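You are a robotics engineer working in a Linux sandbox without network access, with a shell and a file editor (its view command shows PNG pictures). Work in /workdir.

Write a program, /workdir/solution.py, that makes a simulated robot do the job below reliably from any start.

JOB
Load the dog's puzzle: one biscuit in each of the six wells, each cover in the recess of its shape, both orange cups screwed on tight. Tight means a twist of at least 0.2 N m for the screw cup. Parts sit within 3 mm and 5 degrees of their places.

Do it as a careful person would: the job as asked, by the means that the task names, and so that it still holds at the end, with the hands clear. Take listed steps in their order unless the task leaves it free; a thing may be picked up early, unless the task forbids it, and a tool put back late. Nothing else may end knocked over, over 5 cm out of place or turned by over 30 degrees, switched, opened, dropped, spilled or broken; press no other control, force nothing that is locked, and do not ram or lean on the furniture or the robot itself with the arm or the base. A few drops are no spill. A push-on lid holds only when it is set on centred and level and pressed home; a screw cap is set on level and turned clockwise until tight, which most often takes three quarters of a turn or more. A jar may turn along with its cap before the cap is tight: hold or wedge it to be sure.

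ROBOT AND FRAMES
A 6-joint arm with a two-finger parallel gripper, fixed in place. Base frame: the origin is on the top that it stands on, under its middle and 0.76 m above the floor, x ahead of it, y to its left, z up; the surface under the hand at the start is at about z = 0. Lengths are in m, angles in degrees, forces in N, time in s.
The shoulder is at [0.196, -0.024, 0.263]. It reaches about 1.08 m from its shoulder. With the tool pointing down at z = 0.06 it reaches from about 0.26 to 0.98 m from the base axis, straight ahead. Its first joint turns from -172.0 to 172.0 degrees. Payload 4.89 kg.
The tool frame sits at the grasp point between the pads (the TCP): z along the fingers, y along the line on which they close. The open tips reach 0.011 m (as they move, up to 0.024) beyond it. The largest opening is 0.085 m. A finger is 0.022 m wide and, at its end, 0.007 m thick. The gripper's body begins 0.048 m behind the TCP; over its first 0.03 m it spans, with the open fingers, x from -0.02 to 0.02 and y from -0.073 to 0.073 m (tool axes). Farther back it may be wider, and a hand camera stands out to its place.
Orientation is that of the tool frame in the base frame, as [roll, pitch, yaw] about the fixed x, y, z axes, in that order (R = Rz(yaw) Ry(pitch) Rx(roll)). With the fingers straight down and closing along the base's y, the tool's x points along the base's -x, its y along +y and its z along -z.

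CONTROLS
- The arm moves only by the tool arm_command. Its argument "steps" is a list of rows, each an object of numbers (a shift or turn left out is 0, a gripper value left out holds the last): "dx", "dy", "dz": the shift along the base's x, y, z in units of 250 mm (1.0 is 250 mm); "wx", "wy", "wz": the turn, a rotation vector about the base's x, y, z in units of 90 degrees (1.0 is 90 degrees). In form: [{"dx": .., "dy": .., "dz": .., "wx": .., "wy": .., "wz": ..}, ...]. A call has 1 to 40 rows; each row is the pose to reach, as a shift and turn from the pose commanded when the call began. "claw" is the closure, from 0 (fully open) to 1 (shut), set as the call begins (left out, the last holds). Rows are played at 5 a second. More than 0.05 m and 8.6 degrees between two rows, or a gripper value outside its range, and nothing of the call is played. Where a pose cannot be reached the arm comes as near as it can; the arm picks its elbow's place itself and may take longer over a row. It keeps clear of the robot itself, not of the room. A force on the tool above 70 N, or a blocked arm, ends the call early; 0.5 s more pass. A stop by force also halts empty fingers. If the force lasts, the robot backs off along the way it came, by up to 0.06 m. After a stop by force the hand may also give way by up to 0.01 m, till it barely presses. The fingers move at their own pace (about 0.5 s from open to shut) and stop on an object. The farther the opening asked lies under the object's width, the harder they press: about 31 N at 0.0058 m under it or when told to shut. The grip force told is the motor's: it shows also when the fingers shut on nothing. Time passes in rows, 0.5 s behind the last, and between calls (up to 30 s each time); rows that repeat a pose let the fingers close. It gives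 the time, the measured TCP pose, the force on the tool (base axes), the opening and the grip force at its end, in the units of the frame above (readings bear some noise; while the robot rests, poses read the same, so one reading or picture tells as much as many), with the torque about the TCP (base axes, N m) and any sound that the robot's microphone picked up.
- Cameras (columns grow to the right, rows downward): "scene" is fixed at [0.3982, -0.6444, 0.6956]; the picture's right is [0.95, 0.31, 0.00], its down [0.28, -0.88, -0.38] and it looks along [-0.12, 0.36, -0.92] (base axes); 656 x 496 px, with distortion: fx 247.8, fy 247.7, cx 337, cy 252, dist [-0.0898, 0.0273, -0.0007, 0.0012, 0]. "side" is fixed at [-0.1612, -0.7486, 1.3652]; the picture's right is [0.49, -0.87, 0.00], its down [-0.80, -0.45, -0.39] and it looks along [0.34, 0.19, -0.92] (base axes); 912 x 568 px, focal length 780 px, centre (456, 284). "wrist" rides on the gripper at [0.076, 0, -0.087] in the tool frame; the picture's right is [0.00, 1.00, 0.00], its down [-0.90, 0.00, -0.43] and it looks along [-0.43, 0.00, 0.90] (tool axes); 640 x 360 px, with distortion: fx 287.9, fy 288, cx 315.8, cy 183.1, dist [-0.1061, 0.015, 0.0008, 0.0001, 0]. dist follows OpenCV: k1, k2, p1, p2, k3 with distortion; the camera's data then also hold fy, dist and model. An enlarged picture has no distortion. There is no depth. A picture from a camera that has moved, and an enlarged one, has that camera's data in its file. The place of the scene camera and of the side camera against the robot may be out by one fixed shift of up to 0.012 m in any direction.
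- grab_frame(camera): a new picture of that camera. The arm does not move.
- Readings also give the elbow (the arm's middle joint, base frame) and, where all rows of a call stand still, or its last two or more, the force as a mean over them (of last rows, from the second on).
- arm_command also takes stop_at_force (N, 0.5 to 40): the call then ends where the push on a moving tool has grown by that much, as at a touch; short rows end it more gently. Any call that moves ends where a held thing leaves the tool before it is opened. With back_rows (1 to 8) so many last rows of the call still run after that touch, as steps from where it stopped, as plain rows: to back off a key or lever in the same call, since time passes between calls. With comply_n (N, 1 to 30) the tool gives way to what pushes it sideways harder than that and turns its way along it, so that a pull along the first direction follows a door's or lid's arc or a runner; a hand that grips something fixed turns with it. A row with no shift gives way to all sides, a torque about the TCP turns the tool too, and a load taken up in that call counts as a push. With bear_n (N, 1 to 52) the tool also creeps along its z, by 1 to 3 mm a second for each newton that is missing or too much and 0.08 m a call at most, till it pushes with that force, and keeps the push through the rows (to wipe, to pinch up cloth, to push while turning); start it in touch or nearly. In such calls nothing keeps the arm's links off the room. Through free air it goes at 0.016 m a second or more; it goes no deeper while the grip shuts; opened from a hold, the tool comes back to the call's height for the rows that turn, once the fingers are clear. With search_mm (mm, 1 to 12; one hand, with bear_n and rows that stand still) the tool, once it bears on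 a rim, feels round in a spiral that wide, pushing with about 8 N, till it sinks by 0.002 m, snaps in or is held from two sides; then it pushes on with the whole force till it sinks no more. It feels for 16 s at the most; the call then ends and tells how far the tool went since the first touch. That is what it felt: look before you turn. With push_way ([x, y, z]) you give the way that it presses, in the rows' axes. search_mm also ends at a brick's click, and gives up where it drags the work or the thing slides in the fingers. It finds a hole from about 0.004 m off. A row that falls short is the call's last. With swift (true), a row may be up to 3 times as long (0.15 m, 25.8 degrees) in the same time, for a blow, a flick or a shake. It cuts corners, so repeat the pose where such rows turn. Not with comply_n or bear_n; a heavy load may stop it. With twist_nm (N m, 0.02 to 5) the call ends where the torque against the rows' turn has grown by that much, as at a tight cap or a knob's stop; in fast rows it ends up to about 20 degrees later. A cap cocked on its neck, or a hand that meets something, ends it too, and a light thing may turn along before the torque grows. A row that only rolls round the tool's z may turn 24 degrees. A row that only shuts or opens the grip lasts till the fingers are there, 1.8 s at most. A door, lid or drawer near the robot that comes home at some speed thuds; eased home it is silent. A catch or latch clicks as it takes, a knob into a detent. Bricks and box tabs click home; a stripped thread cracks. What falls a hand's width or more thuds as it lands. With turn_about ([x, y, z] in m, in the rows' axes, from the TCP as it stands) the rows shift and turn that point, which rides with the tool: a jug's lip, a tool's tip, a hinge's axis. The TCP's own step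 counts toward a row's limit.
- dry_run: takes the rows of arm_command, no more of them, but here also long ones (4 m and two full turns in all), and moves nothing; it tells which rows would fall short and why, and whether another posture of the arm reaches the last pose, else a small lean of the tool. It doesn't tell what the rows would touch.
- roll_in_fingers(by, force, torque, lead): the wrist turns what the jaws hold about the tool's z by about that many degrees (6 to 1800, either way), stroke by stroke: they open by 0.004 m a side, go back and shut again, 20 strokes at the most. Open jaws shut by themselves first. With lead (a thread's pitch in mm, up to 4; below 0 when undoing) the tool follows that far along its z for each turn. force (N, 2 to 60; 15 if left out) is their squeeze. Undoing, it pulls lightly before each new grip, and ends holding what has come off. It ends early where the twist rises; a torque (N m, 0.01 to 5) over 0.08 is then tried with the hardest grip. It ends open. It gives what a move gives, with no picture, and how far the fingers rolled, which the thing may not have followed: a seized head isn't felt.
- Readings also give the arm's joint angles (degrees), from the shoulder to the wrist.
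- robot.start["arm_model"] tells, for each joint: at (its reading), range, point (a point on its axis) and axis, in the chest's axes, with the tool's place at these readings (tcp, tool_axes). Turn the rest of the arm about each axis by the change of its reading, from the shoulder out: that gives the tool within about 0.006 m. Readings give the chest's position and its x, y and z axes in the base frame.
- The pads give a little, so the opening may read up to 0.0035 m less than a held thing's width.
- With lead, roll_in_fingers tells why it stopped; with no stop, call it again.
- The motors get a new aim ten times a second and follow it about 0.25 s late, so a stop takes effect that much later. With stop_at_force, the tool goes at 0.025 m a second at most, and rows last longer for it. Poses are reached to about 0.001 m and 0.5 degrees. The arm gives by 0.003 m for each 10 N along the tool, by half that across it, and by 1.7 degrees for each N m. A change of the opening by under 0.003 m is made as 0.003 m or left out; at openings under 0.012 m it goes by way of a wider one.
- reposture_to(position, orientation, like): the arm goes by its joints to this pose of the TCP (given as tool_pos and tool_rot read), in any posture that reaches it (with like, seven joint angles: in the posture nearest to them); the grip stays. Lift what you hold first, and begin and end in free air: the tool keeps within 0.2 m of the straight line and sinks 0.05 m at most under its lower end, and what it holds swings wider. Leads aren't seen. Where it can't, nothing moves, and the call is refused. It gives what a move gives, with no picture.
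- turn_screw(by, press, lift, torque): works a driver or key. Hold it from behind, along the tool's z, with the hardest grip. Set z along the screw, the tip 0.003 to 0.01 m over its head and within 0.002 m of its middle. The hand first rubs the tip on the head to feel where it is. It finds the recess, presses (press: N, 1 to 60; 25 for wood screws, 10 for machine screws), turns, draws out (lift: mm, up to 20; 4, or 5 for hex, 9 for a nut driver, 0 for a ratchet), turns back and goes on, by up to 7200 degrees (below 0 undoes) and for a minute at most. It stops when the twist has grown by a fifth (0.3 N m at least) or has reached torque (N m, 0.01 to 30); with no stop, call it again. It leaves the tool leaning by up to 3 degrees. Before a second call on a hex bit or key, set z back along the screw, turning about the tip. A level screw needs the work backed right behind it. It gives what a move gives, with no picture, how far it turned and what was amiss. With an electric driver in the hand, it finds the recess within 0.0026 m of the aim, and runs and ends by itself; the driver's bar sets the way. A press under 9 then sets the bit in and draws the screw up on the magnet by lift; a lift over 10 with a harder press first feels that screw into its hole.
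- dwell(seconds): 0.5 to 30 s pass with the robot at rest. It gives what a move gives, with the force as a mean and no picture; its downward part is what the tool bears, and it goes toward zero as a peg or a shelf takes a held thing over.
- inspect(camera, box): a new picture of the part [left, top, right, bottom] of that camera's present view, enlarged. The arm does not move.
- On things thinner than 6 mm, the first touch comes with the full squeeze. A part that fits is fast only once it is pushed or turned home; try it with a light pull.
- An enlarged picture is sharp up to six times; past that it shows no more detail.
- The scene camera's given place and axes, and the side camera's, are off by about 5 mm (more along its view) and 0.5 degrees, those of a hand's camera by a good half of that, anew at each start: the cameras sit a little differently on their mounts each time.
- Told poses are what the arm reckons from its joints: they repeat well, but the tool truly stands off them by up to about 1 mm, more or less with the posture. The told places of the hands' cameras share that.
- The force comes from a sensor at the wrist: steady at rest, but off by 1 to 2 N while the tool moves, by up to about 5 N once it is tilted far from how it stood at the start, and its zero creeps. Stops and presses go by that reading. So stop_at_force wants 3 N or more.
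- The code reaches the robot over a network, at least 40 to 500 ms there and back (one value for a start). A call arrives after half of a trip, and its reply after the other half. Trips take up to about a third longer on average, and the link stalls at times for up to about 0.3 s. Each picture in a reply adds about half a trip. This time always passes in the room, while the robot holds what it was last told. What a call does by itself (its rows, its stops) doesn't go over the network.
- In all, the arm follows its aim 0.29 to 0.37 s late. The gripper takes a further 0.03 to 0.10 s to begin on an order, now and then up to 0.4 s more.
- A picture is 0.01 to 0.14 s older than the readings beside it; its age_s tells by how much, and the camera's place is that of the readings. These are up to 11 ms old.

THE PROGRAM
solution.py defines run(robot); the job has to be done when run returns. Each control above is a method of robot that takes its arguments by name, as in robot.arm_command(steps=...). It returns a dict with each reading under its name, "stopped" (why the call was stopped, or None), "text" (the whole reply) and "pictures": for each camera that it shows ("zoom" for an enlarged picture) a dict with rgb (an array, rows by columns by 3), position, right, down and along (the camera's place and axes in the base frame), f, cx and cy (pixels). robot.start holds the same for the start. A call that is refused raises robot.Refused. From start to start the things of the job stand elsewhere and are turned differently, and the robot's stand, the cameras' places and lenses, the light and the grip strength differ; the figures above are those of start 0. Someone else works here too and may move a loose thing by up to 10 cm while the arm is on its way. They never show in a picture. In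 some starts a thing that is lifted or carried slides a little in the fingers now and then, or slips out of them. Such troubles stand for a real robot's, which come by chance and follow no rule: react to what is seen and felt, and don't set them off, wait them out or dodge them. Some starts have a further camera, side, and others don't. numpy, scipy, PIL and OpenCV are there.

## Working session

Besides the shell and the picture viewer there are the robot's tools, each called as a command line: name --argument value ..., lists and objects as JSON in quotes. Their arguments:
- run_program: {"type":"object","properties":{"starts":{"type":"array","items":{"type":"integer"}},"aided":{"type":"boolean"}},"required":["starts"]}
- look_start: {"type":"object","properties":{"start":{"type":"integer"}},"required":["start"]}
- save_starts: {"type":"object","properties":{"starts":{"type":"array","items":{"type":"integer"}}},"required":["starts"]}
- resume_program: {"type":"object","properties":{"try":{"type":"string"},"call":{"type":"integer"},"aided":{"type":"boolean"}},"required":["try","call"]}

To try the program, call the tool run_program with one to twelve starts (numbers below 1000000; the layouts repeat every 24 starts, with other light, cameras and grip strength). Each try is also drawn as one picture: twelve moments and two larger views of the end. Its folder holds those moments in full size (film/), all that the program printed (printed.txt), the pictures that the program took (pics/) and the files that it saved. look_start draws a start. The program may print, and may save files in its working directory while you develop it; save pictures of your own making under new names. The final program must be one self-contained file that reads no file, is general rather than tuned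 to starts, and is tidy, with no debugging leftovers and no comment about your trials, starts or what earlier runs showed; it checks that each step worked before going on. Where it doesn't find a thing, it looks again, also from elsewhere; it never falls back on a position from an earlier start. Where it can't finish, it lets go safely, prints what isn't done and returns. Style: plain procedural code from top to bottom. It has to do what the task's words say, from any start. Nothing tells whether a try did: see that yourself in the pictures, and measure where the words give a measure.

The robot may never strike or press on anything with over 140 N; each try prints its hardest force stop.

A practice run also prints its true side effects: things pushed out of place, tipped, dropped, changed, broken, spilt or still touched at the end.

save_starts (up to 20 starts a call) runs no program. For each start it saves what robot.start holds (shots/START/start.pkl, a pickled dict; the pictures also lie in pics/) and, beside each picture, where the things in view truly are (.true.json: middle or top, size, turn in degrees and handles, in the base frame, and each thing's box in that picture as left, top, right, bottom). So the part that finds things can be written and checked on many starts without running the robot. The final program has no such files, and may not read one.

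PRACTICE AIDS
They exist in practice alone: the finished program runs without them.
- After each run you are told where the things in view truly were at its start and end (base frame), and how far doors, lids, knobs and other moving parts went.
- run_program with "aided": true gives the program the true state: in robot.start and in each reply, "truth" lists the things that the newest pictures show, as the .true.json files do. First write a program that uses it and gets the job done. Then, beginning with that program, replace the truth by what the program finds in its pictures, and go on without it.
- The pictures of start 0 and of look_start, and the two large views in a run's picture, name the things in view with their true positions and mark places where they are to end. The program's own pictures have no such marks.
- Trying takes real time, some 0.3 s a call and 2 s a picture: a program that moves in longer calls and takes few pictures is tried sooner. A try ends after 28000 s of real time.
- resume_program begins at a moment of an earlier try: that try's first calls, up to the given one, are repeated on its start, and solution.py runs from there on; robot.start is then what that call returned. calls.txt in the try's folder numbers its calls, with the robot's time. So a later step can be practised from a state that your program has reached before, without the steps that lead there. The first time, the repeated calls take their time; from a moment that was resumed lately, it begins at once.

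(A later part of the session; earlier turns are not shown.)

```bash
cd /workdir; cat src/g_card.py src/h_job.py src/z_debug.py
```

```text
# ---------------------------------------------------------------- making room to work

# Nearer to the first joint than this, the arm is folded too tight to feel its way.
NEAREST = 0.32


def outlines_on_table():
    """Points round the boards and the parts that lie on the table."""
    things = [(part.pose, part.kind) for part in loose() if part.score > 0.45 and not on_puzzle(part.pose[:3, 3])]
    things += [(pose, name) for name, pose in W.props.items() if name != "plate"]
    return np.vstack([apply(pose, EDGES[name][:, :3]) for pose, name in things] + [W.arm.axis])


def shoulder_gap(card):
    """The least room between the card and the shoulder while the arm works round the puzzle."""
    middle = np.degrees(np.arctan2(W.puzzle[1, 3] - W.arm.axis[1], W.puzzle[0, 3] - W.arm.axis[0]))
    upper = np.vstack([arm_spheres(pose_of([swing, 0.5, 0.1, 0, 0, 0]))[0]
                       for swing in np.arange(max(-110, middle - 80), middle + 45, 3)])
    return (gap_to(placed(card, [card_solid()])[0], upper[:, :3]) - upper[:, 3]).min()


def look_at_card():
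    middle = apply(W.card, [0, CARD_LEAN / 2, CARD_TOP / 2])
    return (look_at(middle, 0.42, W.card[:3, :3] @ [0, 0.3, -1], facing=-W.card[:3, 1], strictness=0.5)
            and spot_card([snap()], pose_grid(W.card @ CARD_FACE, 0.12, 0.015, range(-24, 25, 4))))


def slide_card(goal):
    """Pinches the middle of the card's top edge and slides the card to the goal."""
    for _ in range(3):
        if not look_at_card():
            continue
        if distance(W.card, goal) < 0.008:
            return
        card, way = W.card, goal[:3, 3] - W.card[:3, 3]
        for yaw in (0, 180):
            pinch = card @ CARD_FACE @ shift(0, SHEET - 0.002, -0.0015) @ turn(x=-90) @ turn(z=yaw) @ POINTING_DOWN
            if travel(pinch @ shift(z=-0.045), 0.035, then=[pinch, shift(*way) @ pinch]):
                if not feel_to(pinch, 3.0):
                    set_opening(0.0)
                    feel_to(shift(*way) @ W.tool, 10.0)
                    W.card = shift(*(W.tool - pinch)[:2, 3]) @ card
                    set_opening(0.035)
                follow(line(W.tool, W.tool @ shift(z=-0.06), 0.015))
                break
    if not look_at_card() or distance(W.card, goal) > 0.02:
        print("The card could not be slid to its place.")


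def make_room():
    """Where the shoulder would sweep through the card, slides the card aside; it goes back at the end."""
    if W.card is None or shoulder_gap(W.card) > 0.002:
        return
    survey(max(lookouts()[:2], key=np.linalg.norm), 0.36, props=True)
    look_at_card()
    away = np.sign((W.card[:3, 3] - W.arm.axis) @ W.card[:3, 0])
    things = np.vstack([outlines_on_table(), apply(W.puzzle, EDGES["puzzle sketch"][:, :3])])
    for back in (0.004, 0.012, 0.022):
        goals = [W.card @ shift(away * along, back) for along in np.arange(0.01, 0.135, 0.005)]
        goal = next((goal for goal in goals if shoulder_gap(goal) > 0.012), goals[-1])
        if gap_to(placed(goal, [card_solid()])[0], things).min() > 0.008:
            break
    W.card_home = W.card
    slide_card(goal)


def put_card_back():
    if W.card_home is not None:
        slide_card(W.card_home)


def range_of(well, puzzle):
    return np.linalg.norm((apply(puzzle, [*WELLS[well], 0]) - W.arm.axis)[:2])


def puzzle_can_slide(goal):
    """Whether the puzzle's way to the goal is clear, with room left for the hand beside the card."""
    things, rim = outlines_on_table(), EDGES["puzzle sketch"][:, :3] * [1, 1, 0]
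    least = min(0.008, gap_to(placed(W.puzzle, puzzle_solids())[0], things).min() - 0.001)
    return all(gap_to(placed(pose, puzzle_solids())[0], things).min() > least
               and all(gap_to(solid, apply(pose, rim)).min() > 0.02 for solid in STAND + card_solids())
               for pose in line(W.puzzle, goal, 0.02))


def slide_puzzle(goal):
    """Slides the puzzle to the goal by the neck that is farther from the robot."""
    neck = max(NECKS, key=lambda neck: range_of(neck, W.puzzle))
    look_into(neck)
    if not feel_to(reach_over(neck, PUZZLE_TOP + 0.003, 0.07)) and squeeze(2 * NECK_RADIUS):
        grip = inverse(W.tool) @ W.puzzle
        feel_to(shift(z=W.puzzle[2, 3] - goal[2, 3]) @ goal @ inverse(grip), 25.0)
        set_puzzle(W.tool @ grip)
    set_opening(0.07)
    draw_back()
    look_into(neck)


def bring_in_reach(well):
    """If this well is too near the robot, slides the puzzle out as little as will do for all wells."""
    if range_of(well, W.puzzle) > NEAREST - 0.005:
        return
    goals = sorted(pose_grid(W.puzzle, 0.13, 0.01, range(-20, 21, 5)),
                   key=lambda goal: distance(goal, W.puzzle) + 0.001 * angle_between(goal, W.puzzle))
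    for goal in goals:
        if min(range_of(name, goal) for name in WELLS) > NEAREST and puzzle_can_slide(goal):
            if W.puzzle_home is None:
                W.puzzle_home = W.puzzle
            slide_puzzle(goal)
            return


def put_puzzle_back():
    home, W.puzzle_home = W.puzzle_home, None
    if home is not None and puzzle_can_slide(home):
        slide_puzzle(home)


# ---------------------------------------------------------------- loading the puzzle

TIGHT_TWIST = 0.32


def line_up(goals_now):
    """Carries the held part over its place and measures both again till they agree.

    goals_now gives the tool poses that would put the part in its place; the chosen one is returned.
    """
    def over(goal):
        return shift(z=CARRY_HEIGHT + 0.001 - (goal @ W.grip)[2, 3]) @ goal

    just_found = False
    for _ in range(5):
        for goal in sorted(goals_now(), key=lambda goal: 180 - tilt_of(goal) + 0.1 * wrist_turn(goal)):
            if travel(over(goal), then=[goal]):
                break
        else:
            raise Failed(f"there is no clear way to bring the {W.held.kind} to its place")
        check_grip()
        if not check_puzzle() and not just_found:
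            find_puzzle_again()
            just_found = True
            continue
        better = min(goals_now(), key=lambda other: angle_between(other, goal) + 200 * distance(other, goal))
        if distance(better, goal) < 0.006 and angle_between(better, goal) < 6:
            follow(line(W.tool, shift(z=0.014) @ better, 0.008, 2.0))
            return better
    raise Failed(f"the {W.held.kind} could not be lined up with its place")


def lower_into(goals_now, slack):
    """Lowers the held part till it is within `slack` of the depth of its place, feeling for the hole if need be."""
    for _ in range(4):
        goal = line_up(goals_now)
        feel_to(goal, 4.0)
        if W.tool[2, 3] - goal[2, 3] > slack:
            note(W.robot.arm_command(steps=[{}] * 3, bear_n=8, search_mm=4, push_way=[0, 0, -1]))
        if W.tool[2, 3] - goal[2, 3] < slack:
            return
        rise(0.02)
    raise Failed(f"the {W.held.kind} would not go into its place")


def top_over(well, height):
    """Touches what sits on a well with the shut fingers; gives how far its top is over this height."""
    pose = reach_over(well, height, 0.0)
    feel_to(shift(z=-0.006) @ pose, 3.0)
    top = W.tool[2, 3] - pose[2, 3]
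    rise(0.025)
    return top


def holds_biscuit(well):
    """Looks straight into a well, and notes the biscuit if one lies in it.

    The floor of an empty well shows only soft shadows; a biscuit has small dark dots and sharp edges.
    """
    def near_well():
        return [part for part in loose("biscuit") if np.linalg.norm((part.pose - floor)[:2, 3]) < 0.03]

    look_into(well)
    floor = well_pose(well, WELL_FLOOR)
    view = snap_close(floor[:3, 3], 0.034)
    x, y = np.meshgrid(*[np.linspace(-0.02, 0.02, 161)] * 2)
    grey = sample(view.image, project(view, apply(floor, np.dstack([x, y, np.full_like(x, BISCUIT_TOP)])))).mean(axis=2)
    dots = cv2.GaussianBlur(grey, (0, 0), 4) - cv2.GaussianBlur(grey, (0, 0), 2)
    if dots[np.hypot(x, y) < 0.013].max() < 0.088:
        return False
    pose, _ = search("sunk biscuit", [view], pose_grid(floor, 0.004, 0.001, range(0, 180, 4)), 0.0012, 0.0005)
    if refine("sunk biscuit", [view], pose, 0.001)[1] < 0.6:
        survey(floor[:3, 3], 0.2)
        if any(measure_part(part, [close_look(part)]) for part in near_well()):
            return False
    for part in near_well():
        forget(part)
    W.parts.append(SimpleNamespace(kind="biscuit", pose=pose, score=1.0, well=well, misses=[]))
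    return True


def take_biscuit():
    """Takes a biscuit squarely by its waist; one that can't be had so is first rested on the puzzle."""
    def rests():
        middle = apply(W.grip, [0, 0, BISCUIT_TOP / 2])
        poses = [W.puzzle @ shift(x, 0, PUZZLE_TOP + 0.005) @ turn(z=yaw) @ turn(y=lean) @ POINTING_DOWN
                 @ shift(*-middle) for x in (-0.044, 0.044) for yaw in range(0, 360, 30) for lean in range(-60, 61, 10)]
        return [pose for pose in poses if tilt_of(pose @ W.grip) < 18]

    for _ in range(3):
        take("biscuit")
        if W.hold == "waist" and tilt_of(W.grip) > 170:
            return
        part = W.held
        feel_to(line_up(rests), 3.0)
        release()
        part.misses, part.score = [], 1.0
    raise Failed("no biscuit could be taken by its waist")


def load_biscuit(well):
    def goals_now():
        middle = apply(W.grip, [0, 0, BISCUIT_TOP / 2])
        mouth = well_pose(well, (NECK_TOP if well in NECKS else LEDGE) - 0.0005)
        return [mouth @ turn(z=yaw) @ POINTING_DOWN @ shift(*-middle) for yaw in range(0, 360, 30)]

    if W.dropped and holds_biscuit(well):
        return
    take_biscuit()
    lower_into(goals_now, 0.0025)
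    dropped, W.dropped = W.dropped, True
    let_fall()
    set_opening(W.opening + 0.006)
    draw_back()
    if not holds_biscuit(well):
        raise Failed("the biscuit does not lie in its well")
    W.dropped, W.fell_at = dropped, None


def fit_cover(kind):
    def goals_now():
        sides = COVERS[kind][0] or 12
        return [well_pose(kind, LEDGE - 0.002) @ turn(z=360 * side / sides) @ inverse(W.grip) for side in range(sides)]

    take(kind)
    cover = W.held
    lower_into(goals_now, 0.005)
    release()
    if not -0.003 < top_over(kind, LEDGE + KNOB_TOP) < 0.0018:
        raise Failed("the cover does not sit down in its recess")
    cover.well = kind


def twist_tight():
    """Turns the cup in small steps, bearing on it to hold the puzzle, till the wrist reads a tight twist."""
    twist = 0.0
    set_opening(0.0)
    if abs(W.opening - 2 * CUP_RADIUS) < 0.004:
        note(W.robot.arm_command(steps=[{}] * 3, bear_n=10))
        slack = W.reply["moment"][2]
        for _ in range(16):
            note(W.robot.arm_command(steps=[{"wz": -3 / 90}] * 3, bear_n=10))
            twist = W.reply["moment"][2] - slack
            if twist > TIGHT_TWIST or W.reply["stopped"]:
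                break
    set_opening(HOLDS["cup"][1])
    draw_back()
    return twist > TIGHT_TWIST


def roll_cup(neck, cup, degrees):
    """Rolls the cup on its neck till the twist rises or, turned the other way, till it comes off."""
    _, opening, tips = HOLDS["cup"]
    if feel_to(reach_over(neck, cup.pose[2, 3] - W.puzzle[2, 3] + tips + 0.002, opening)):
        draw_back()
        raise Failed("the fingers met something beside the cup")
    limit = {"torque": 0.08} if degrees > 0 else {}
    note(W.robot.roll_in_fingers(by=degrees, force=25, lead=CUP_PITCH_MM * int(np.sign(degrees)), **limit))


def screw_cup(neck):
    def goals_now():
        return [well_pose(neck, NECK_TOP - 0.008) @ turn(z=yaw) @ inverse(W.grip) for yaw in range(0, 360, 30)]

    cup = next((part for part in W.parts if part.kind == "cup" and part.well == neck), None)
    if cup is None:
        take("cup")
        cup = W.held
        lower_into(goals_now, 0.005)
        cup.well = neck
        release()
    else:
        look_into(neck)
    roll_cup(neck, cup, 720)
    cup.pose = well_pose(neck, CUP_HOME)
    tight = twist_tight()
    check_puzzle()
    top = top_over(neck, CUP_HOME + CUP_TOP)
    if tight and abs(top) < 0.0018:
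        return
    cup.pose = well_pose(neck, CUP_HOME + top)
    if tight or top > 0.0065:
        roll_cup(neck, cup, -720)
        set_opening(HOLDS["cup"][1])
    if tight or not -0.004 < top < 0.0065:
        cup.well = None
    raise Failed("the cup is not screwed down tight")


def screw_last_cup(neck):
    """The puzzle is slid by this neck, so it goes back to its own place before the neck is capped."""
    put_puzzle_back()
    screw_cup(neck)


def attempt(step, well, tries=7):
    """Does one step of the job, beginning it anew after a mishap; tells whether it worked."""
    for _ in range(tries):
        try:
            tidy_hand()
            bring_in_reach(well)
            step(well)
            return True
        except (Failed, W.robot.Refused) as trouble:
            print(f"At the {well} well: {trouble}.")
            if isinstance(trouble, Missing):
                break
    return False


def load_puzzle(undone):
    """Does the steps in the order that the card gives, striking each from `undone` once it is checked."""
    find_scene()
    make_room()
    calibrate_camera()
    for place in lookouts()[:2]:
        survey(place, 0.36, props=True)
    # The wells farthest from the biscuits come first, so that no biscuit is carried over a full well.
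    source = np.median([part.pose[:3, 3] for part in loose("biscuit")[:6]] or [W.arm.axis], axis=0)
    wells = sorted(WELLS, key=lambda well: -np.linalg.norm(well_pose(well, 0)[:3, 3] - source))
    for well in wells + wells:
        if ("biscuit", well) in undone and attempt(load_biscuit, well):
            undone.remove(("biscuit", well))
    for well in COVERS:
        if ("biscuit", well) not in undone and attempt(fit_cover, well):
            undone.remove(("cover", well))
    inner, outer = sorted(NECKS, key=lambda neck: range_of(neck, W.puzzle))
    for well, step in ((inner, screw_cup), (outer, screw_last_cup)):
        if ("biscuit", well) not in undone and attempt(step, well):
            undone.remove(("cup", well))


def run(robot):
    vars(W).update(robot=robot, arm=arm_measures(robot.start), random=np.random.default_rng(0), mountings=[],
                   mount_error=np.eye(4), puzzle=None, puzzle_home=None, card=None, card_home=None, props={},
                   prop_scores={}, parts=[], held=None, fell_at=None, dropped=False)
    note(robot.start)
    W.lens = make_view(robot.start["pictures"]["wrist"])
    undone = [(thing, well) for well in WELLS for thing in ("biscuit", "cup" if well in NECKS else "cover")]
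    for step in (lambda: load_puzzle(undone), tidy_hand, put_card_back, lambda: rise(0.06)):
        try:
            step()
        except (Failed, robot.Refused) as trouble:
            print(f"Stopped: {trouble}.")
    for thing, well in undone:
        print(f"Not done: the {thing} of the {well} well.")
    if not undone:
        print("The puzzle is loaded.")


# ---- development harness (not part of the final program)
import pickle as _pk, time as _time
np.set_printoptions(precision=1, suppress=True, linewidth=220)
_log = open("log.txt", "w"); _depth = [0]; _dump = []; _truth = {}
def _f(x):
    if isinstance(x, np.ndarray) and x.shape == (4, 4):
        return f"<{x[0,3]*1e3:.1f} {x[1,3]*1e3:.1f} {x[2,3]*1e3:.1f} y{np.degrees(np.arctan2(x[1,0],x[0,0])):.1f} t{min(tilt_of(x),180-tilt_of(x)):.1f}>"
    if isinstance(x, np.ndarray): return str(x * 1e3) if x.size < 7 else f"arr{x.shape}"
    if isinstance(x, (float, np.floating)): return f"{x:.4g}"
    if isinstance(x, SimpleNamespace): return f"{x.kind}{_f(x.pose)}s{x.score:.2f}" if hasattr(x, "kind") else f"v{getattr(x,'n','')}"
    if isinstance(x, (tuple, list)): return "(" + ",".join(map(_f, x[:8])) + ")"
    return "fn" if callable(x) else str(x)
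def _w(*a): print(" " * _depth[0], *a, file=_log, flush=True)
def _wrap(name, quiet_in=(), short=None, silent=False):
    g = globals()[name]
    def f(*a, **k):
        mute = silent or any(n in _stack for n in quiet_in)
        if not mute and short is None: _w(f"[{W.reply.get('t',0) if hasattr(W,'reply') else 0:.0f}s #{_calls[0]}]", name, *map(_f, a))
        _stack.append(name); _depth[0] += 1
        try: r = g(*a, **k)
        except Failed as e:
            if not mute and not getattr(e, "told", 0): _w("FAILED", name, e); e.told = 1
            raise
        finally: _stack.pop(); _depth[0] -= 1
        if not mute and short is not None: _w(name, short(a, r))
        elif not mute and r is not None: _w(" ->", name, _f(r))
        return r
    globals()[name] = f
_stack = []; _calls = [0]
def _true_held():
    if not _truth.get("t") or W.held is None: return ""
    c = apply(W.tool @ W.grip, [0, 0, {"biscuit": .006, "cup": .0115}.get(W.held.kind, .0155)])
    t = min(_truth["t"], key=lambda t: np.linalg.norm(np.array(t["centre"]) - c))
    return f"TRUE {t['name']} d{(np.array(t['centre']) - c) * 1e3} tilt {t.get('tilt')} yaw {t.get('yaw')} est {_f(W.tool @ W.grip)}"
for _n in "find_scene make_room slide_card calibrate_camera survey load_biscuit fit_cover screw_cup take line_up find_puzzle_again twist_tight slide_puzzle".split(): _wrap(_n)
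for _n in "parts_in note_props check_puzzle".split(): _wrap(_n, silent=True)
_wrap("search", ("parts_in", "note_props", "check_grip"), lambda a, r: f"{a[0]} {_f(a[1])} {_f(r)}")
_wrap("refine", ("parts_in",), lambda a, r: f"{a[0]} {_f(r)}")
_wrap("note_parts", (), lambda a, r: " ".join(f"{p.kind[:3]}({p.pose[0,3]*1e3:.0f},{p.pose[1,3]*1e3:.0f} {p.score:.2f})" for p in W.parts if not p.well))
_wrap("approach", (), lambda a, r: f"{_f(r)} {posture_of(r[1])}")
_wrap("look_at", (), lambda a, r: f"{r} {posture_of(W.tool)}")
_wrap("holds_biscuit", (), lambda a, r: f"{a[0]} {r}")
_wrap("measure_part", (), lambda a, r: f"{r}")
_wrap("top_over", (), lambda a, r: f"{a[0]} {r*1e3:.1f}")
_wrap("feel_to", (), lambda a, r: f"{r} goal {_f(a[0])} at {_f(W.tool)} F {W.reply['wrist_force']}")
_wrap("check_grip", (), lambda a, r: f"grip {_f(W.grip)} {W.opening} {_true_held()}")
_wrap("set_opening", (), lambda a, r: f"{a[0]:.4f} -> {W.opening} {W.reply['grasp_force']}N")
_mv = make_view
def make_view(picture):
    v = _mv(picture); v.n = _calls[0]
    _dump.append(dict(n=v.n, stack=list(_stack), pic={k: x for k, x in picture.items() if k != "rgb"}, tool=W.tool, opening=W.opening,
                      he=W.mount_error, puzzle=W.puzzle, card=W.card, props=dict(W.props), grip=W.grip.copy() if W.held else None, white=getattr(W, "white", None),
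                      held=W.held.kind if W.held else None, parts=[(p.kind, p.pose, p.score, p.well) for p in W.parts], truth=_truth.get("t")))
    return v
_SKIP = ("t:", "tool_rot", "joint", "elbow", "chest", "wrist_force", "picture")
class _Robot:
    def __init__(s, r): s.r = r; s.start = r.start; s.Refused = r.Refused
    def __getattr__(s, n):
        def f(**k):
            _calls[0] += 1
            if W.reply.get("t", 0) > 1500: raise RuntimeError("dev time cap")
            try: r = getattr(s.r, n)(**k)
            except s.Refused as e: _w("REFUSED", n, e); raise
            if r.get("truth"): _truth["t"] = r["truth"]
            tx = " ".join(l for l in r["text"].split("\n") if not l.startswith(_SKIP))
            if n == "roll_in_fingers" or "search_mm" in k: _w("!!", f"#{_calls[0]}", n, tx[:700])
            elif "bear_n" in k: _w("bear", r["tool_pos"], r["tool_rot"][2], r["moment"], r.get("mean force"), r["stopped"] or "")
            elif (r.get("stopped") and "as was asked" not in r["stopped"]) or "out of reach" in tx or "sound" in tx or "thud" in tx or "heard" in tx:
                _w("!!", f"#{_calls[0]}", n, tx[:400])
            if n == "dry_run" and "would fall short" in r["text"]: _w("dry:", r["text"][:130].replace("\n", " "))
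            return r
        return f
_run = run
def run(robot):
    t0, c0 = _time.time(), _time.process_time()
    try: _run(_Robot(robot))
    finally:
        _w("END", f"robot {W.reply.get('t')} real {_time.time() - t0:.0f} cpu {_time.process_time() - c0:.0f} calls {_calls[0]} pics {len(_dump)}")
        _pk.dump(_dump, open("dump.pkl", "wb"))
```

```bash
cd /workdir; cat build.sh; ./build.sh; python -c "import solution"; rm -f log.txt
```

```text
#!/bin/sh
# ./build.sh [final]
cd /workdir; cat src/[a-y]_*.py > solution.py
[ "$1" = final ] || cat src/z_debug.py >> solution.py
python -m pyflakes solution.py 2>/dev/null; python -m py_compile solution.py
```

run_program --starts '[72,74,75,52,53,54,58,60]' --aided true

```text
start 72: the program ran to its end; ended at 738 s after 417 calls; force stops 0; side effects: none; picture: runs/015_start72/film.png
truly, at the start (base frame, m): dog puzzle middle [0.329, -0.508, 0.024], turned -85.0 degrees; bone biscuit middle [0.331, -0.182, 0.016], turned 133.0 degrees; bone biscuit middle [0.204, -0.285, 0.006], turned -162.0 degrees; bone biscuit middle [0.41, -0.092, 0.016], turned -1.0 degrees; bone biscuit middle [0.229, -0.089, 0.011], turned -92.0 degrees; bone biscuit middle [0.232, -0.166, 0.015], turned 57.0 degrees; bone biscuit middle [0.285, -0.239, 0.016], turned 74.0 degrees; square cover middle [0.298, -0.925, 0.026], turned -90.0 degrees; pentagon cover middle [0.323, -0.714, 0.026], turned -8.0 degrees; round cover middle [0.319, -0.802, 0.026], turned -172.0 degrees; hexagon cover middle [0.402, -0.925, 0.026], turned -90.0 degrees; screw cup middle [0.208, -0.767, 0.012], turned -128.0 degrees; screw cup middle [0.402, -0.825, 0.022], turned -90.0 degrees; leaflet middle [0.597, -0.479,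 0.133], turned -88.0 degrees; biscuit board middle [0.335, -0.196, 0.005], turned -91.0 degrees
truly, at the end (base frame, m): dog puzzle middle [0.327, -0.505, 0.024], turned -85.0 degrees; bone biscuit middle [0.378, -0.587, 0.015], turned 124.0 degrees; bone biscuit middle [0.373, -0.499, 0.015], turned -143.0 degrees; bone biscuit middle [0.289, -0.596, 0.015], turned -55.0 degrees; bone biscuit middle [0.274, -0.419, 0.015], turned -82.0 degrees; bone biscuit middle [0.367, -0.413, 0.015], turned 95.0 degrees; bone biscuit middle [0.284, -0.51, 0.015], turned 57.0 degrees; square cover middle [0.363, -0.413, 0.045], turned -85.0 degrees; pentagon cover middle [0.38, -0.585, 0.045], turned -13.0 degrees; round cover middle [0.275, -0.421, 0.045], turned -153.0 degrees; hexagon cover middle [0.29, -0.596, 0.045], turned -145.0 degrees; screw cup middle [0.282, -0.509, 0.048], turned 69.0 degrees; screw cup middle [0.372, -0.501, 0.048], turned 101.0 degrees; leaflet middle [0.597, -0.479, 0.133], turned -88.0 degrees; biscuit board middle [0.335, -0.196, 0.005], turned -91.0 degrees; cover board middle [0.35, -0.825, 0.005], turned -90.0 degrees
At the hexagon well: the biscuit is no longer where it was.
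The puzzle is loaded.

start 74: the program crashed; ended at 1502 s after 628 calls; force stops 0; side effects: dog cup1 is still touched; picture: runs/015_start74/film.png
truly, at the start (base frame, m): dog puzzle middle [0.58, -0.35, 0.024], turned 180.0 degrees; bone biscuit middle [0.8, -0.238, 0.011], turned 12.0 degrees; bone biscuit middle [0.751, -0.341, 0.012], turned 105.0 degrees; bone biscuit middle [0.874, -0.253, 0.016], turned 92.0 degrees; bone biscuit middle [0.934, -0.295, 0.016], turned 4.0 degrees; bone biscuit middle [1.05, -0.241, 0.006], turned 157.0 degrees; bone biscuit middle [0.896, -0.363, 0.016], turned 169.0 degrees; square cover middle [0.175, -0.298, 0.026], turned 180.0 degrees; pentagon cover middle [0.365, -0.437, 0.026], turned 95.0 degrees; round cover middle [0.333, -0.206, 0.016], turned 98.0 degrees; hexagon cover middle [0.175, -0.402, 0.026], turned 180.0 degrees; screw cup middle [0.375, -0.298, 0.022], turned 180.0 degrees; screw cup middle [0.216, -0.474, 0.018], turned -2.0 degrees
truly, at the end (base frame, m): dog puzzle middle [0.579, -0.349, 0.024], turned 180.0 degrees; bone biscuit middle [0.667, -0.393, 0.015], turned 4.0 degrees; bone biscuit middle [0.58, -0.395, 0.015], turned 83.0 degrees; bone biscuit middle [0.494, -0.395, 0.015], turned 62.0 degrees; bone biscuit middle [0.49, -0.302, 0.015], turned -22.0 degrees; bone biscuit middle [0.582, -0.302, 0.015], turned 123.0 degrees; bone biscuit middle [0.81, -0.248, 0.016], turned 64.0 degrees; square cover middle [0.667, -0.394, 0.045], turned -90.0 degrees; pentagon cover middle [0.488, -0.395, 0.045], turned 108.0 degrees; round cover middle [0.333, -0.206, 0.016], turned 98.0 degrees; hexagon cover middle [0.49, -0.303, 0.045], turned -120.0 degrees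; screw cup middle [0.579, -0.304, 0.048], turned 36.0 degrees; screw cup middle [0.579, -0.394, 0.05], turned 24.0 degrees; leaflet middle [0.69, -0.629, 0.133], turned -172.0 degrees; cover board middle [0.275, -0.35, 0.005], turned -180.0 degrees; biscuit board middle [0.885, -0.35, 0.005], turned -180.0 degrees
At the far neck well: the biscuit does not lie in its well.
At the round well: no loose biscuit was found.
At the round well: no loose biscuit was found.
Traceback (most recent call last):
  File "solution.py", line 1605, in run
    try: _run(_Robot(robot))
         ~~~~^^^^^^^^^^^^^^^
  File "solution.py", line 1521, in run
    step()
    ~~~~^^
  File "solution.py", line 1519, in <lambda>
    for step in (lambda: load_puzzle(undone), tidy_hand, put_card_back, lambda: rise(0.06)):
                         ~~~~~~~~~~~^^^^^^^^
  File "solution.py", line 1508, in load_puzzle
    if ("biscuit", well) not in undone and attempt(step, well):
                                           ~~~~~~~^^^^^^^^^^^^
  File "solution.py", line 1481, in attempt
    step(well)
    ~~~~^^^^^^
  File "solution.py", line 1472, in screw_last_cup
    screw_cup(neck)
    ~~~~~~~~~^^^^^^
  File "solution.py", line 1549, in f
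    try: r = g(*a, **k)
             ~^^^^^^^^^
  File "solution.py", line 1455, in screw_cup
    tight = twist_tight()
  File "solution.py", line 1549, in f
    try: r = g(*a, **k)
             ~^^^^^^^^^
  File "solution.py", line 1418, in twist_tight
    note(W.robot.arm_command(steps=[{}] * 3, bear_n=10))
         ~~~~~~~~~~~~~~~~~~~^^^^^^^^^^^^^^^^^^^^^^^^^^^
  File "solution.py", line 1590, in f
    if W.reply.get("t", 0) > 1500: raise RuntimeError("dev time cap")
                                   ^^^^^^^^^^^^^^^^^^^^^^^^^^^^^^^^^^
RuntimeError: dev time cap

start 75: the program ran to its end; ended at 1104 s after 669 calls; force stops 6, the hardest at 70 N; side effects: none; picture: runs/015_start75/film.png
truly, at the start (base frame, m): dog puzzle middle [0.369, 0.073, 0.024], turned 141.0 degrees; bone biscuit middle [0.118, 0.168, 0.006], turned -57.0 degrees; bone biscuit middle [0.09, 0.41, 0.012], turned -43.0 degrees; bone biscuit middle [0.175, 0.376, 0.016], turned -35.0 degrees; bone biscuit middle [0.052, 0.311, 0.016], turned -6.0 degrees; bone biscuit middle [0.137, 0.323, 0.016], turned 160.0 degrees; bone biscuit middle [0.002, 0.35, 0.006], turned -88.0 degrees; square cover middle [0.476, -0.185, 0.016], turned 130.0 degrees; pentagon cover middle [0.633, 0.001, 0.026], turned -39.0 degrees; round cover middle [0.587, -0.129, 0.026], turned -146.0 degrees; hexagon cover middle [0.726, -0.158, 0.026], turned -45.0 degrees; screw cup middle [0.511, -0.09, 0.022], turned -45.0 degrees; screw cup middle [0.655, -0.087, 0.022], turned -45.0 degrees; leaflet middle [0.586, 0.299, 0.133], turned -43.0 degrees; pepper mill middle [0.717, 0.404, 0.09], turned 54.0 degrees; drinking glass middle [0.649, 0.469, 0.055], turned 49.0 degrees
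truly, at the end (base frame, m): dog puzzle middle [0.388, 0.088, 0.024], turned 139.0 degrees; bone biscuit middle [0.359, 0.056, 0.015], turned -126.0 degrees; bone biscuit middle [0.353, 0.181, 0.015], turned -130.0 degrees; bone biscuit middle [0.292, 0.113, 0.015], turned -71.0 degrees; bone biscuit middle [0.484, 0.065, 0.015], turned -50.0 degrees; bone biscuit middle [0.429, -0.004, 0.015], turned 80.0 degrees; bone biscuit middle [0.418, 0.121, 0.015], turned -167.0 degrees; square cover middle [0.426, -0.003, 0.045], turned 139.0 degrees; pentagon cover middle [0.293, 0.115, 0.045], turned -5.0 degrees; round cover middle [0.485, 0.065, 0.045], turned -107.0 degrees; hexagon cover middle [0.352, 0.179, 0.045], turned 19.0 degrees; screw cup middle [0.359, 0.054, 0.048], turned 170.0 degrees; screw cup middle [0.418, 0.122, 0.048], turned 176.0 degrees; leaflet middle [0.586, 0.299, 0.133], turned -43.0 degrees; biscuit board middle [0.186, 0.308, 0.005], turned -45.0 degrees; cover board middle [0.619, -0.124, 0.005], turned -45.0 degrees
At the far neck well: the hand met something hard.
At the far neck well: the hand met something hard.
At the far neck well: the hand met something hard.
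At the far neck well: the hand met something hard.
At the far neck well: the hand met something hard.
At the far neck well: the well could not be looked into.
At the far neck well: the well could not be looked into.
At the pentagon well: there is no clear way to bring the biscuit to its place.
At the pentagon well: the hand met something hard.
At the pentagon well: the well could not be looked into.
At the pentagon well: the well could not be looked into.
At the pentagon well: the well could not be looked into.
At the pentagon well: the well could not be looked into.
At the pentagon well: the well could not be looked into.
At the pentagon well: the well could not be looked into.
The puzzle is loaded.

start 52: the program crashed; ended at 1502 s after 501 calls; force stops 3, the hardest at 91 N; side effects: candle tipped; candle on the floor; pepper mill was pushed out of place; candle was pushed out of place; glass was pushed out of place; chair was pushed out of place; picture: runs/015_start52/film.png
truly, at the start (base frame, m): dog puzzle middle [0.51, -0.354, 0.024], turned -179.0 degrees; bone biscuit middle [0.042, -0.255, 0.006], turned 115.0 degrees; bone biscuit middle [0.312, -0.361, 0.016], turned -52.0 degrees; bone biscuit middle [0.252, -0.233, 0.016], turned -169.0 degrees; bone biscuit middle [0.316, -0.3, 0.016], turned 103.0 degrees; bone biscuit middle [0.162, -0.361, 0.015], turned -66.0 degrees; bone biscuit middle [0.107, -0.348, 0.016], turned -133.0 degrees; square cover middle [0.925, -0.302, 0.026], turned 0.0 degrees; pentagon cover middle [0.766, -0.397, 0.016], turned -174.0 degrees; round cover middle [0.825, -0.302, 0.026], turned 0.0 degrees; hexagon cover middle [0.925, -0.198, 0.026], turned 0.0 degrees; screw cup middle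 [0.705, -0.289, 0.022], turned 23.0 degrees; screw cup middle [0.766, -0.174, 0.022], turned -149.0 degrees; pillar candle middle [0.609, 0.18, 0.067], turned 2.0 degrees; pepper mill middle [0.524, 0.183, 0.09], turned 100.0 degrees; pillar candle middle [0.696, 0.177, 0.047], turned -1.0 degrees
truly, at the end (base frame, m): dog puzzle middle [0.51, -0.354, 0.024], turned -179.0 degrees; bone biscuit middle [0.042, -0.255, 0.006], turned 115.0 degrees; bone biscuit middle [0.312, -0.361, 0.016], turned -52.0 degrees; bone biscuit middle [0.252, -0.233, 0.016], turned -169.0 degrees; bone biscuit middle [0.316, -0.3, 0.016], turned 103.0 degrees; bone biscuit middle [0.162, -0.361, 0.015], turned -66.0 degrees; bone biscuit middle [0.107, -0.348, 0.016], turned -133.0 degrees; square cover middle [0.925, -0.302, 0.026], turned 0.0 degrees; pentagon cover middle [0.766, -0.397, 0.016], turned -174.0 degrees; round cover middle [0.825, -0.302, 0.026], turned 0.0 degrees; hexagon cover middle [0.925, -0.198, 0.026], turned 0.0 degrees; screw cup middle [0.705, -0.289, 0.022], turned 23.0 degrees; screw cup middle [0.766, -0.174, 0.022], turned -149.0 degrees; cover board middle [0.825, -0.25, 0.005], turned 0.0 degrees
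At the square well: the hand met something hard.
At the square well: the hand met something hard.
At the square well: the hand met something hard.
At the square well: no loose biscuit was found.
At the round well: no loose biscuit was found.
At the far neck well: no loose biscuit was found.
At the near neck well: no loose biscuit was found.
At the pentagon well: no loose biscuit was found.
Traceback (most recent call last):
  File "solution.py", line 1605, in run
    try: _run(_Robot(robot))
         ~~~~^^^^^^^^^^^^^^^
  File "solution.py", line 1521, in run
    step()
    ~~~~^^
  File "solution.py", line 1519, in <lambda>
    for step in (lambda: load_puzzle(undone), tidy_hand, put_card_back, lambda: rise(0.06)):
                         ~~~~~~~~~~~^^^^^^^^
  File "solution.py", line 1501, in load_puzzle
    if ("biscuit", well) in undone and attempt(load_biscuit, well):
                                       ~~~~~~~^^^^^^^^^^^^^^^^^^^^
  File "solution.py", line 1481, in attempt
    step(well)
    ~~~~^^^^^^
  File "solution.py", line 1549, in f
    try: r = g(*a, **k)
             ~^^^^^^^^^
  File "solution.py", line 1388, in load_biscuit
    take_biscuit()
    ~~~~~~~~~~~~^^
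  File "solution.py", line 1370, in take_biscuit
    take("biscuit")
    ~~~~^^^^^^^^^^^
  File "solution.py", line 1549, in f
    try: r = g(*a, **k)
             ~^^^^^^^^^
  File "solution.py", line 1101, in take
    part, view = locate(kind)
                 ~~~~~~^^^^^^
  File "solution.py", line 1084, in locate
    survey(*places.pop(0))
    ~~~~~~^^^^^^^^^^^^^^^^
  File "solution.py", line 1549, in f
    try: r = g(*a, **k)
             ~^^^^^^^^^
  File "solution.py", line 855, in survey
    view = snap()
  File "solution.py", line 472, in snap
    return make_view(W.robot.grab_frame(camera="wrist")["pictures"]["wrist"])
                     ~~~~~~~~~~~~~~~~~~^^^^^^^^^^^^^^^^
  File "solution.py", line 1590, in f
    if W.reply.get("t", 0) > 1500: raise RuntimeError("dev time cap")
                                   ^^^^^^^^^^^^^^^^^^^^^^^^^^^^^^^^^^
RuntimeError: dev time cap

start 53: the program ran to its end; ended at 812 s after 484 calls; force stops 0; side effects: none; picture: runs/015_start53/film.png
truly, at the start (base frame, m): dog puzzle middle [0.256, -0.508, 0.024], turned 155.0 degrees; bone biscuit middle [0.247, -0.084, 0.016], turned 38.0 degrees; bone biscuit middle [0.224, -0.151, 0.012], turned -47.0 degrees; bone biscuit middle [0.413, -0.085, 0.016], turned 14.0 degrees; bone biscuit middle [0.223, -0.228, 0.012], turned -170.0 degrees; bone biscuit middle [0.381, -0.163, 0.016], turned 131.0 degrees; bone biscuit middle [0.325, -0.264, 0.016], turned 59.0 degrees; square cover middle [0.202, -0.807, 0.016], turned -42.0 degrees; pentagon cover middle [0.405, -0.725, 0.026], turned -90.0 degrees; round cover middle [0.298, -0.825, 0.026], turned -90.0 degrees; hexagon cover middle [0.402, -0.925, 0.026], turned -90.0 degrees; screw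 cup middle [0.314, -0.744, 0.022], turned 8.0 degrees; screw cup middle [0.402, -0.825, 0.022], turned -90.0 degrees; leaflet middle [0.615, -0.476, 0.133], turned -93.0 degrees; biscuit board middle [0.338, -0.18, 0.005], turned -90.0 degrees; pepper mill middle [0.785, -0.52, 0.09], turned 10.0 degrees
truly, at the end (base frame, m): dog puzzle middle [0.255, -0.505, 0.024], turned 155.0 degrees; bone biscuit middle [0.236, -0.545, 0.015], turned 12.0 degrees; bone biscuit middle [0.193, -0.427, 0.015], turned -24.0 degrees; bone biscuit middle [0.315, -0.584, 0.015], turned -25.0 degrees; bone biscuit middle [0.275, -0.462, 0.019], turned -176.0 degrees; bone biscuit middle [0.353, -0.503, 0.015], turned 97.0 degrees; bone biscuit middle [0.157, -0.511, 0.015], turned 33.0 degrees; square cover middle [0.316, -0.583, 0.045], turned -25.0 degrees; pentagon cover middle [0.159, -0.512, 0.045], turned -133.0 degrees; round cover middle [0.354, -0.501, 0.045], turned -71.0 degrees; hexagon cover middle [0.194, -0.427, 0.045], turned -145.0 degrees; screw cup middle [0.273, -0.464, 0.048], turned 132.0 degrees; screw cup middle [0.236, -0.546, 0.048], turned 95.0 degrees; cover board middle [0.35, -0.825, 0.005], turned -90.0 degrees; leaflet middle [0.615, -0.476, 0.133], turned -93.0 degrees; biscuit board middle [0.337, -0.181, 0.005], turned -90.0 degrees
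At the square well: the biscuit is no longer where it was.
At the pentagon well: there is no clear way to take the biscuit.
The puzzle is loaded.

start 54: the program ran to its end; ended at 809 s after 433 calls; force stops 0; side effects: none; picture: runs/015_start54/film.png
truly, at the start (base frame, m): dog puzzle middle [0.58, 0.156, 0.024], turned 45.0 degrees; bone biscuit middle [0.297, -0.106, 0.016], turned 91.0 degrees; bone biscuit middle [0.445, -0.115, 0.016], turned -27.0 degrees; bone biscuit middle [0.285, -0.174, 0.012], turned 52.0 degrees; bone biscuit middle [0.501, -0.109, 0.006], turned 134.0 degrees; bone biscuit middle [0.351, -0.158, 0.016], turned 85.0 degrees; bone biscuit middle [0.539, -0.071, 0.006], turned 16.0 degrees; square cover middle [0.709, 0.469, 0.021], turned -43.0 degrees; pentagon cover middle [0.645, 0.384, 0.023], turned -44.0 degrees; round cover middle [0.847, 0.212, 0.016], turned 69.0 degrees; hexagon cover middle [0.829, 0.479, 0.026], turned 45.0 degrees; screw cup middle [0.813, 0.311, 0.022], turned -5.0 degrees; screw cup middle [0.759, 0.408, 0.022], turned 45.0 degrees; leaflet middle [0.379, 0.281, 0.133], turned 44.0 degrees; pepper mill middle [0.272, 0.463, 0.09], turned 145.0 degrees; pillar candle middle [0.334, 0.525, 0.067], turned 45.0 degrees
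truly, at the end (base frame, m): dog puzzle middle [0.578, 0.155, 0.024], turned 45.0 degrees; bone biscuit middle [0.612, 0.124, 0.015], turned 162.0 degrees; bone biscuit middle [0.609, 0.249, 0.015], turned 14.0 degrees; bone biscuit middle [0.548, 0.061, 0.015], turned 138.0 degrees; bone biscuit middle [0.672, 0.186, 0.015], turned 166.0 degrees; bone biscuit middle [0.485, 0.123, 0.015], turned 138.0 degrees; bone biscuit middle [0.547, 0.188, 0.015], turned 46.0 degrees; square cover middle [0.484, 0.124, 0.045], turned -45.0 degrees; pentagon cover middle [0.609, 0.252, 0.045], turned -26.0 degrees; round cover middle [0.548, 0.061, 0.045], turned 44.0 degrees; hexagon cover middle [0.672, 0.186, 0.045], turned 46.0 degrees; screw cup middle [0.546, 0.187, 0.048], turned -158.0 degrees; screw cup middle [0.61, 0.124, 0.048], turned -155.0 degrees; leaflet middle [0.38, 0.283, 0.133], turned 43.0 degrees
The puzzle is loaded.

start 58: the program crashed; ended at 1503 s after 535 calls; force stops 0; side effects: none; picture: runs/015_start58/film.png
truly, at the start (base frame, m): dog puzzle middle [0.47, -0.3, 0.024], turned 0.0 degrees; bone biscuit middle [0.085, -0.439, 0.011], turned -178.0 degrees; bone biscuit middle [0.137, -0.271, 0.016], turned 123.0 degrees; bone biscuit middle [0.17, -0.352, 0.016], turned -48.0 degrees; bone biscuit middle [-0.004, -0.389, 0.006], turned 77.0 degrees; bone biscuit middle [0.0, -0.319, 0.006], turned -106.0 degrees; bone biscuit middle [0.253, -0.329, 0.016], turned 48.0 degrees; square cover middle [0.875, -0.352, 0.026], turned 0.0 degrees; pentagon cover middle [0.675, -0.245, 0.026], turned 0.0 degrees; round cover middle [0.675, -0.327, 0.026], turned 21.0 degrees; hexagon cover middle [0.875, -0.248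, 0.026], turned 0.0 degrees; screw cup middle [0.691, -0.432, 0.017], turned 48.0 degrees; screw cup middle [0.775, -0.248, 0.022], turned 0.0 degrees; pillar candle middle [0.558, 0.135, 0.067], turned 0.0 degrees; pepper mill middle [0.476, 0.133, 0.09], turned 102.0 degrees; pillar candle middle [0.646, 0.133, 0.047], turned 10.0 degrees
truly, at the end (base frame, m): dog puzzle middle [0.47, -0.3, 0.024], turned 0.0 degrees; bone biscuit middle [0.085, -0.439, 0.011], turned -178.0 degrees; bone biscuit middle [0.137, -0.271, 0.016], turned 123.0 degrees; bone biscuit middle [0.17, -0.352, 0.016], turned -48.0 degrees; bone biscuit middle [-0.004, -0.389, 0.006], turned 77.0 degrees; bone biscuit middle [0.0, -0.319, 0.006], turned -106.0 degrees; bone biscuit middle [0.253, -0.329, 0.016], turned 48.0 degrees; square cover middle [0.875, -0.352, 0.026], turned 0.0 degrees; pentagon cover middle [0.675, -0.245, 0.026], turned 0.0 degrees; round cover middle [0.675, -0.327, 0.026], turned 21.0 degrees; hexagon cover middle [0.875, -0.248, 0.026], turned 0.0 degrees; screw cup middle [0.691, -0.432, 0.017], turned 48.0 degrees; screw cup middle [0.775, -0.248, 0.022], turned 0.0 degrees; leaflet middle [0.409, -0.048, 0.133], turned -2.0 degrees; drinking glass middle [0.256, 0.134, 0.055], turned 75.0 degrees; drinking glass middle [0.362, 0.138, 0.055], turned 97.0 degrees
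The card could not be slid to its place.
At the pentagon well: no loose biscuit was found.
At the hexagon well: no loose biscuit was found.
At the far neck well: no loose biscuit was found.
At the near neck well: no loose biscuit was found.
At the square well: no loose biscuit was found.
At the round well: no loose biscuit was found.
At the pentagon well: no loose biscuit was found.
At the hexagon well: no loose biscuit was found.
At the far neck well: no loose biscuit was found.
Traceback (most recent call last):
  File "solution.py", line 1605, in run
    try: _run(_Robot(robot))
         ~~~~^^^^^^^^^^^^^^^
  File "solution.py", line 1521, in run
    step()
    ~~~~^^
  File "solution.py", line 1519, in <lambda>
    for step in (lambda: load_puzzle(undone), tidy_hand, put_card_back, lambda: rise(0.06)):
                         ~~~~~~~~~~~^^^^^^^^
  File "solution.py", line 1501, in load_puzzle
    if ("biscuit", well) in undone and attempt(load_biscuit, well):
                                       ~~~~~~~^^^^^^^^^^^^^^^^^^^^
  File "solution.py", line 1481, in attempt
    step(well)
    ~~~~^^^^^^
  File "solution.py", line 1549, in f
    try: r = g(*a, **k)
             ~^^^^^^^^^
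  File "solution.py", line 1388, in load_biscuit
    take_biscuit()
    ~~~~~~~~~~~~^^
  File "solution.py", line 1370, in take_biscuit
    take("biscuit")
    ~~~~^^^^^^^^^^^
  File "solution.py", line 1549, in f
    try: r = g(*a, **k)
             ~^^^^^^^^^
  File "solution.py", line 1101, in take
    part, view = locate(kind)
                 ~~~~~~^^^^^^
  File "solution.py", line 1084, in locate
    survey(*places.pop(0))
    ~~~~~~^^^^^^^^^^^^^^^^
  File "solution.py", line 1549, in f
    try: r = g(*a, **k)
             ~^^^^^^^^^
  File "solution.py", line 855, in survey
    view = snap()
  File "solution.py", line 472, in snap
    return make_view(W.robot.grab_frame(camera="wrist")["pictures"]["wrist"])
                     ~~~~~~~~~~~~~~~~~~^^^^^^^^^^^^^^^^
  File "solution.py", line 1590, in f
    if W.reply.get("t", 0) > 1500: raise RuntimeError("dev time cap")
                                   ^^^^^^^^^^^^^^^^^^^^^^^^^^^^^^^^^^
RuntimeError: dev time cap

start 60: the program ran to its end; ended at 844 s after 470 calls; force stops 0; side effects: none; picture: runs/015_start60/film.png
truly, at the start (base frame, m): dog puzzle middle [0.47, -0.35, 0.024], turned 0.0 degrees; bone biscuit middle [-0.008, -0.317, 0.006], turned -119.0 degrees; bone biscuit middle [0.303, -0.321, 0.006], turned -87.0 degrees; bone biscuit middle [0.294, -0.452, 0.013], turned 109.0 degrees; bone biscuit middle [0.081, -0.35, 0.016], turned 136.0 degrees; bone biscuit middle [0.184, -0.458, 0.011], turned 180.0 degrees; bone biscuit middle [0.083, -0.463, 0.012], turned 114.0 degrees; square cover middle [0.875, -0.402, 0.026], turned 0.0 degrees; pentagon cover middle [0.675, -0.295, 0.026], turned 0.0 degrees; round cover middle [0.775, -0.402, 0.026], turned 0.0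 degrees; hexagon cover middle [0.875, -0.298, 0.026], turned 0.0 degrees; screw cup middle [0.712, -0.478, 0.017], turned -91.0 degrees; screw cup middle [0.775, -0.298, 0.022], turned 0.0 degrees; biscuit board middle [0.165, -0.35, 0.005], turned 0.0 degrees; leaflet middle [0.423, -0.079, 0.133], turned 3.0 degrees
truly, at the end (base frame, m): dog puzzle middle [0.469, -0.349, 0.024], turned 0.0 degrees; bone biscuit middle [0.471, -0.304, 0.015], turned -63.0 degrees; bone biscuit middle [0.38, -0.303, 0.015], turned -61.0 degrees; bone biscuit middle [0.381, -0.393, 0.015], turned 119.0 degrees; bone biscuit middle [0.559, -0.305, 0.015], turned 180.0 degrees; bone biscuit middle [0.467, -0.39, 0.015], turned -166.0 degrees; bone biscuit middle [0.558, -0.394, 0.015], turned 148.0 degrees; square cover middle [0.381, -0.303, 0.045], turned 0.0 degrees; pentagon cover middle [0.557, -0.301, 0.045], turned 0.0 degrees; round cover middle [0.381, -0.393, 0.045], turned -40.0 degrees; hexagon cover middle [0.556, -0.394, 0.045], turned 0.0 degrees; screw cup middle [0.469, -0.394, 0.048], turned 90.0 degrees; screw cup middle [0.469, -0.304, 0.048], turned 150.0 degrees; leaflet middle [0.425, -0.08, 0.133], turned 3.0 degrees
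The puzzle is loaded.
```

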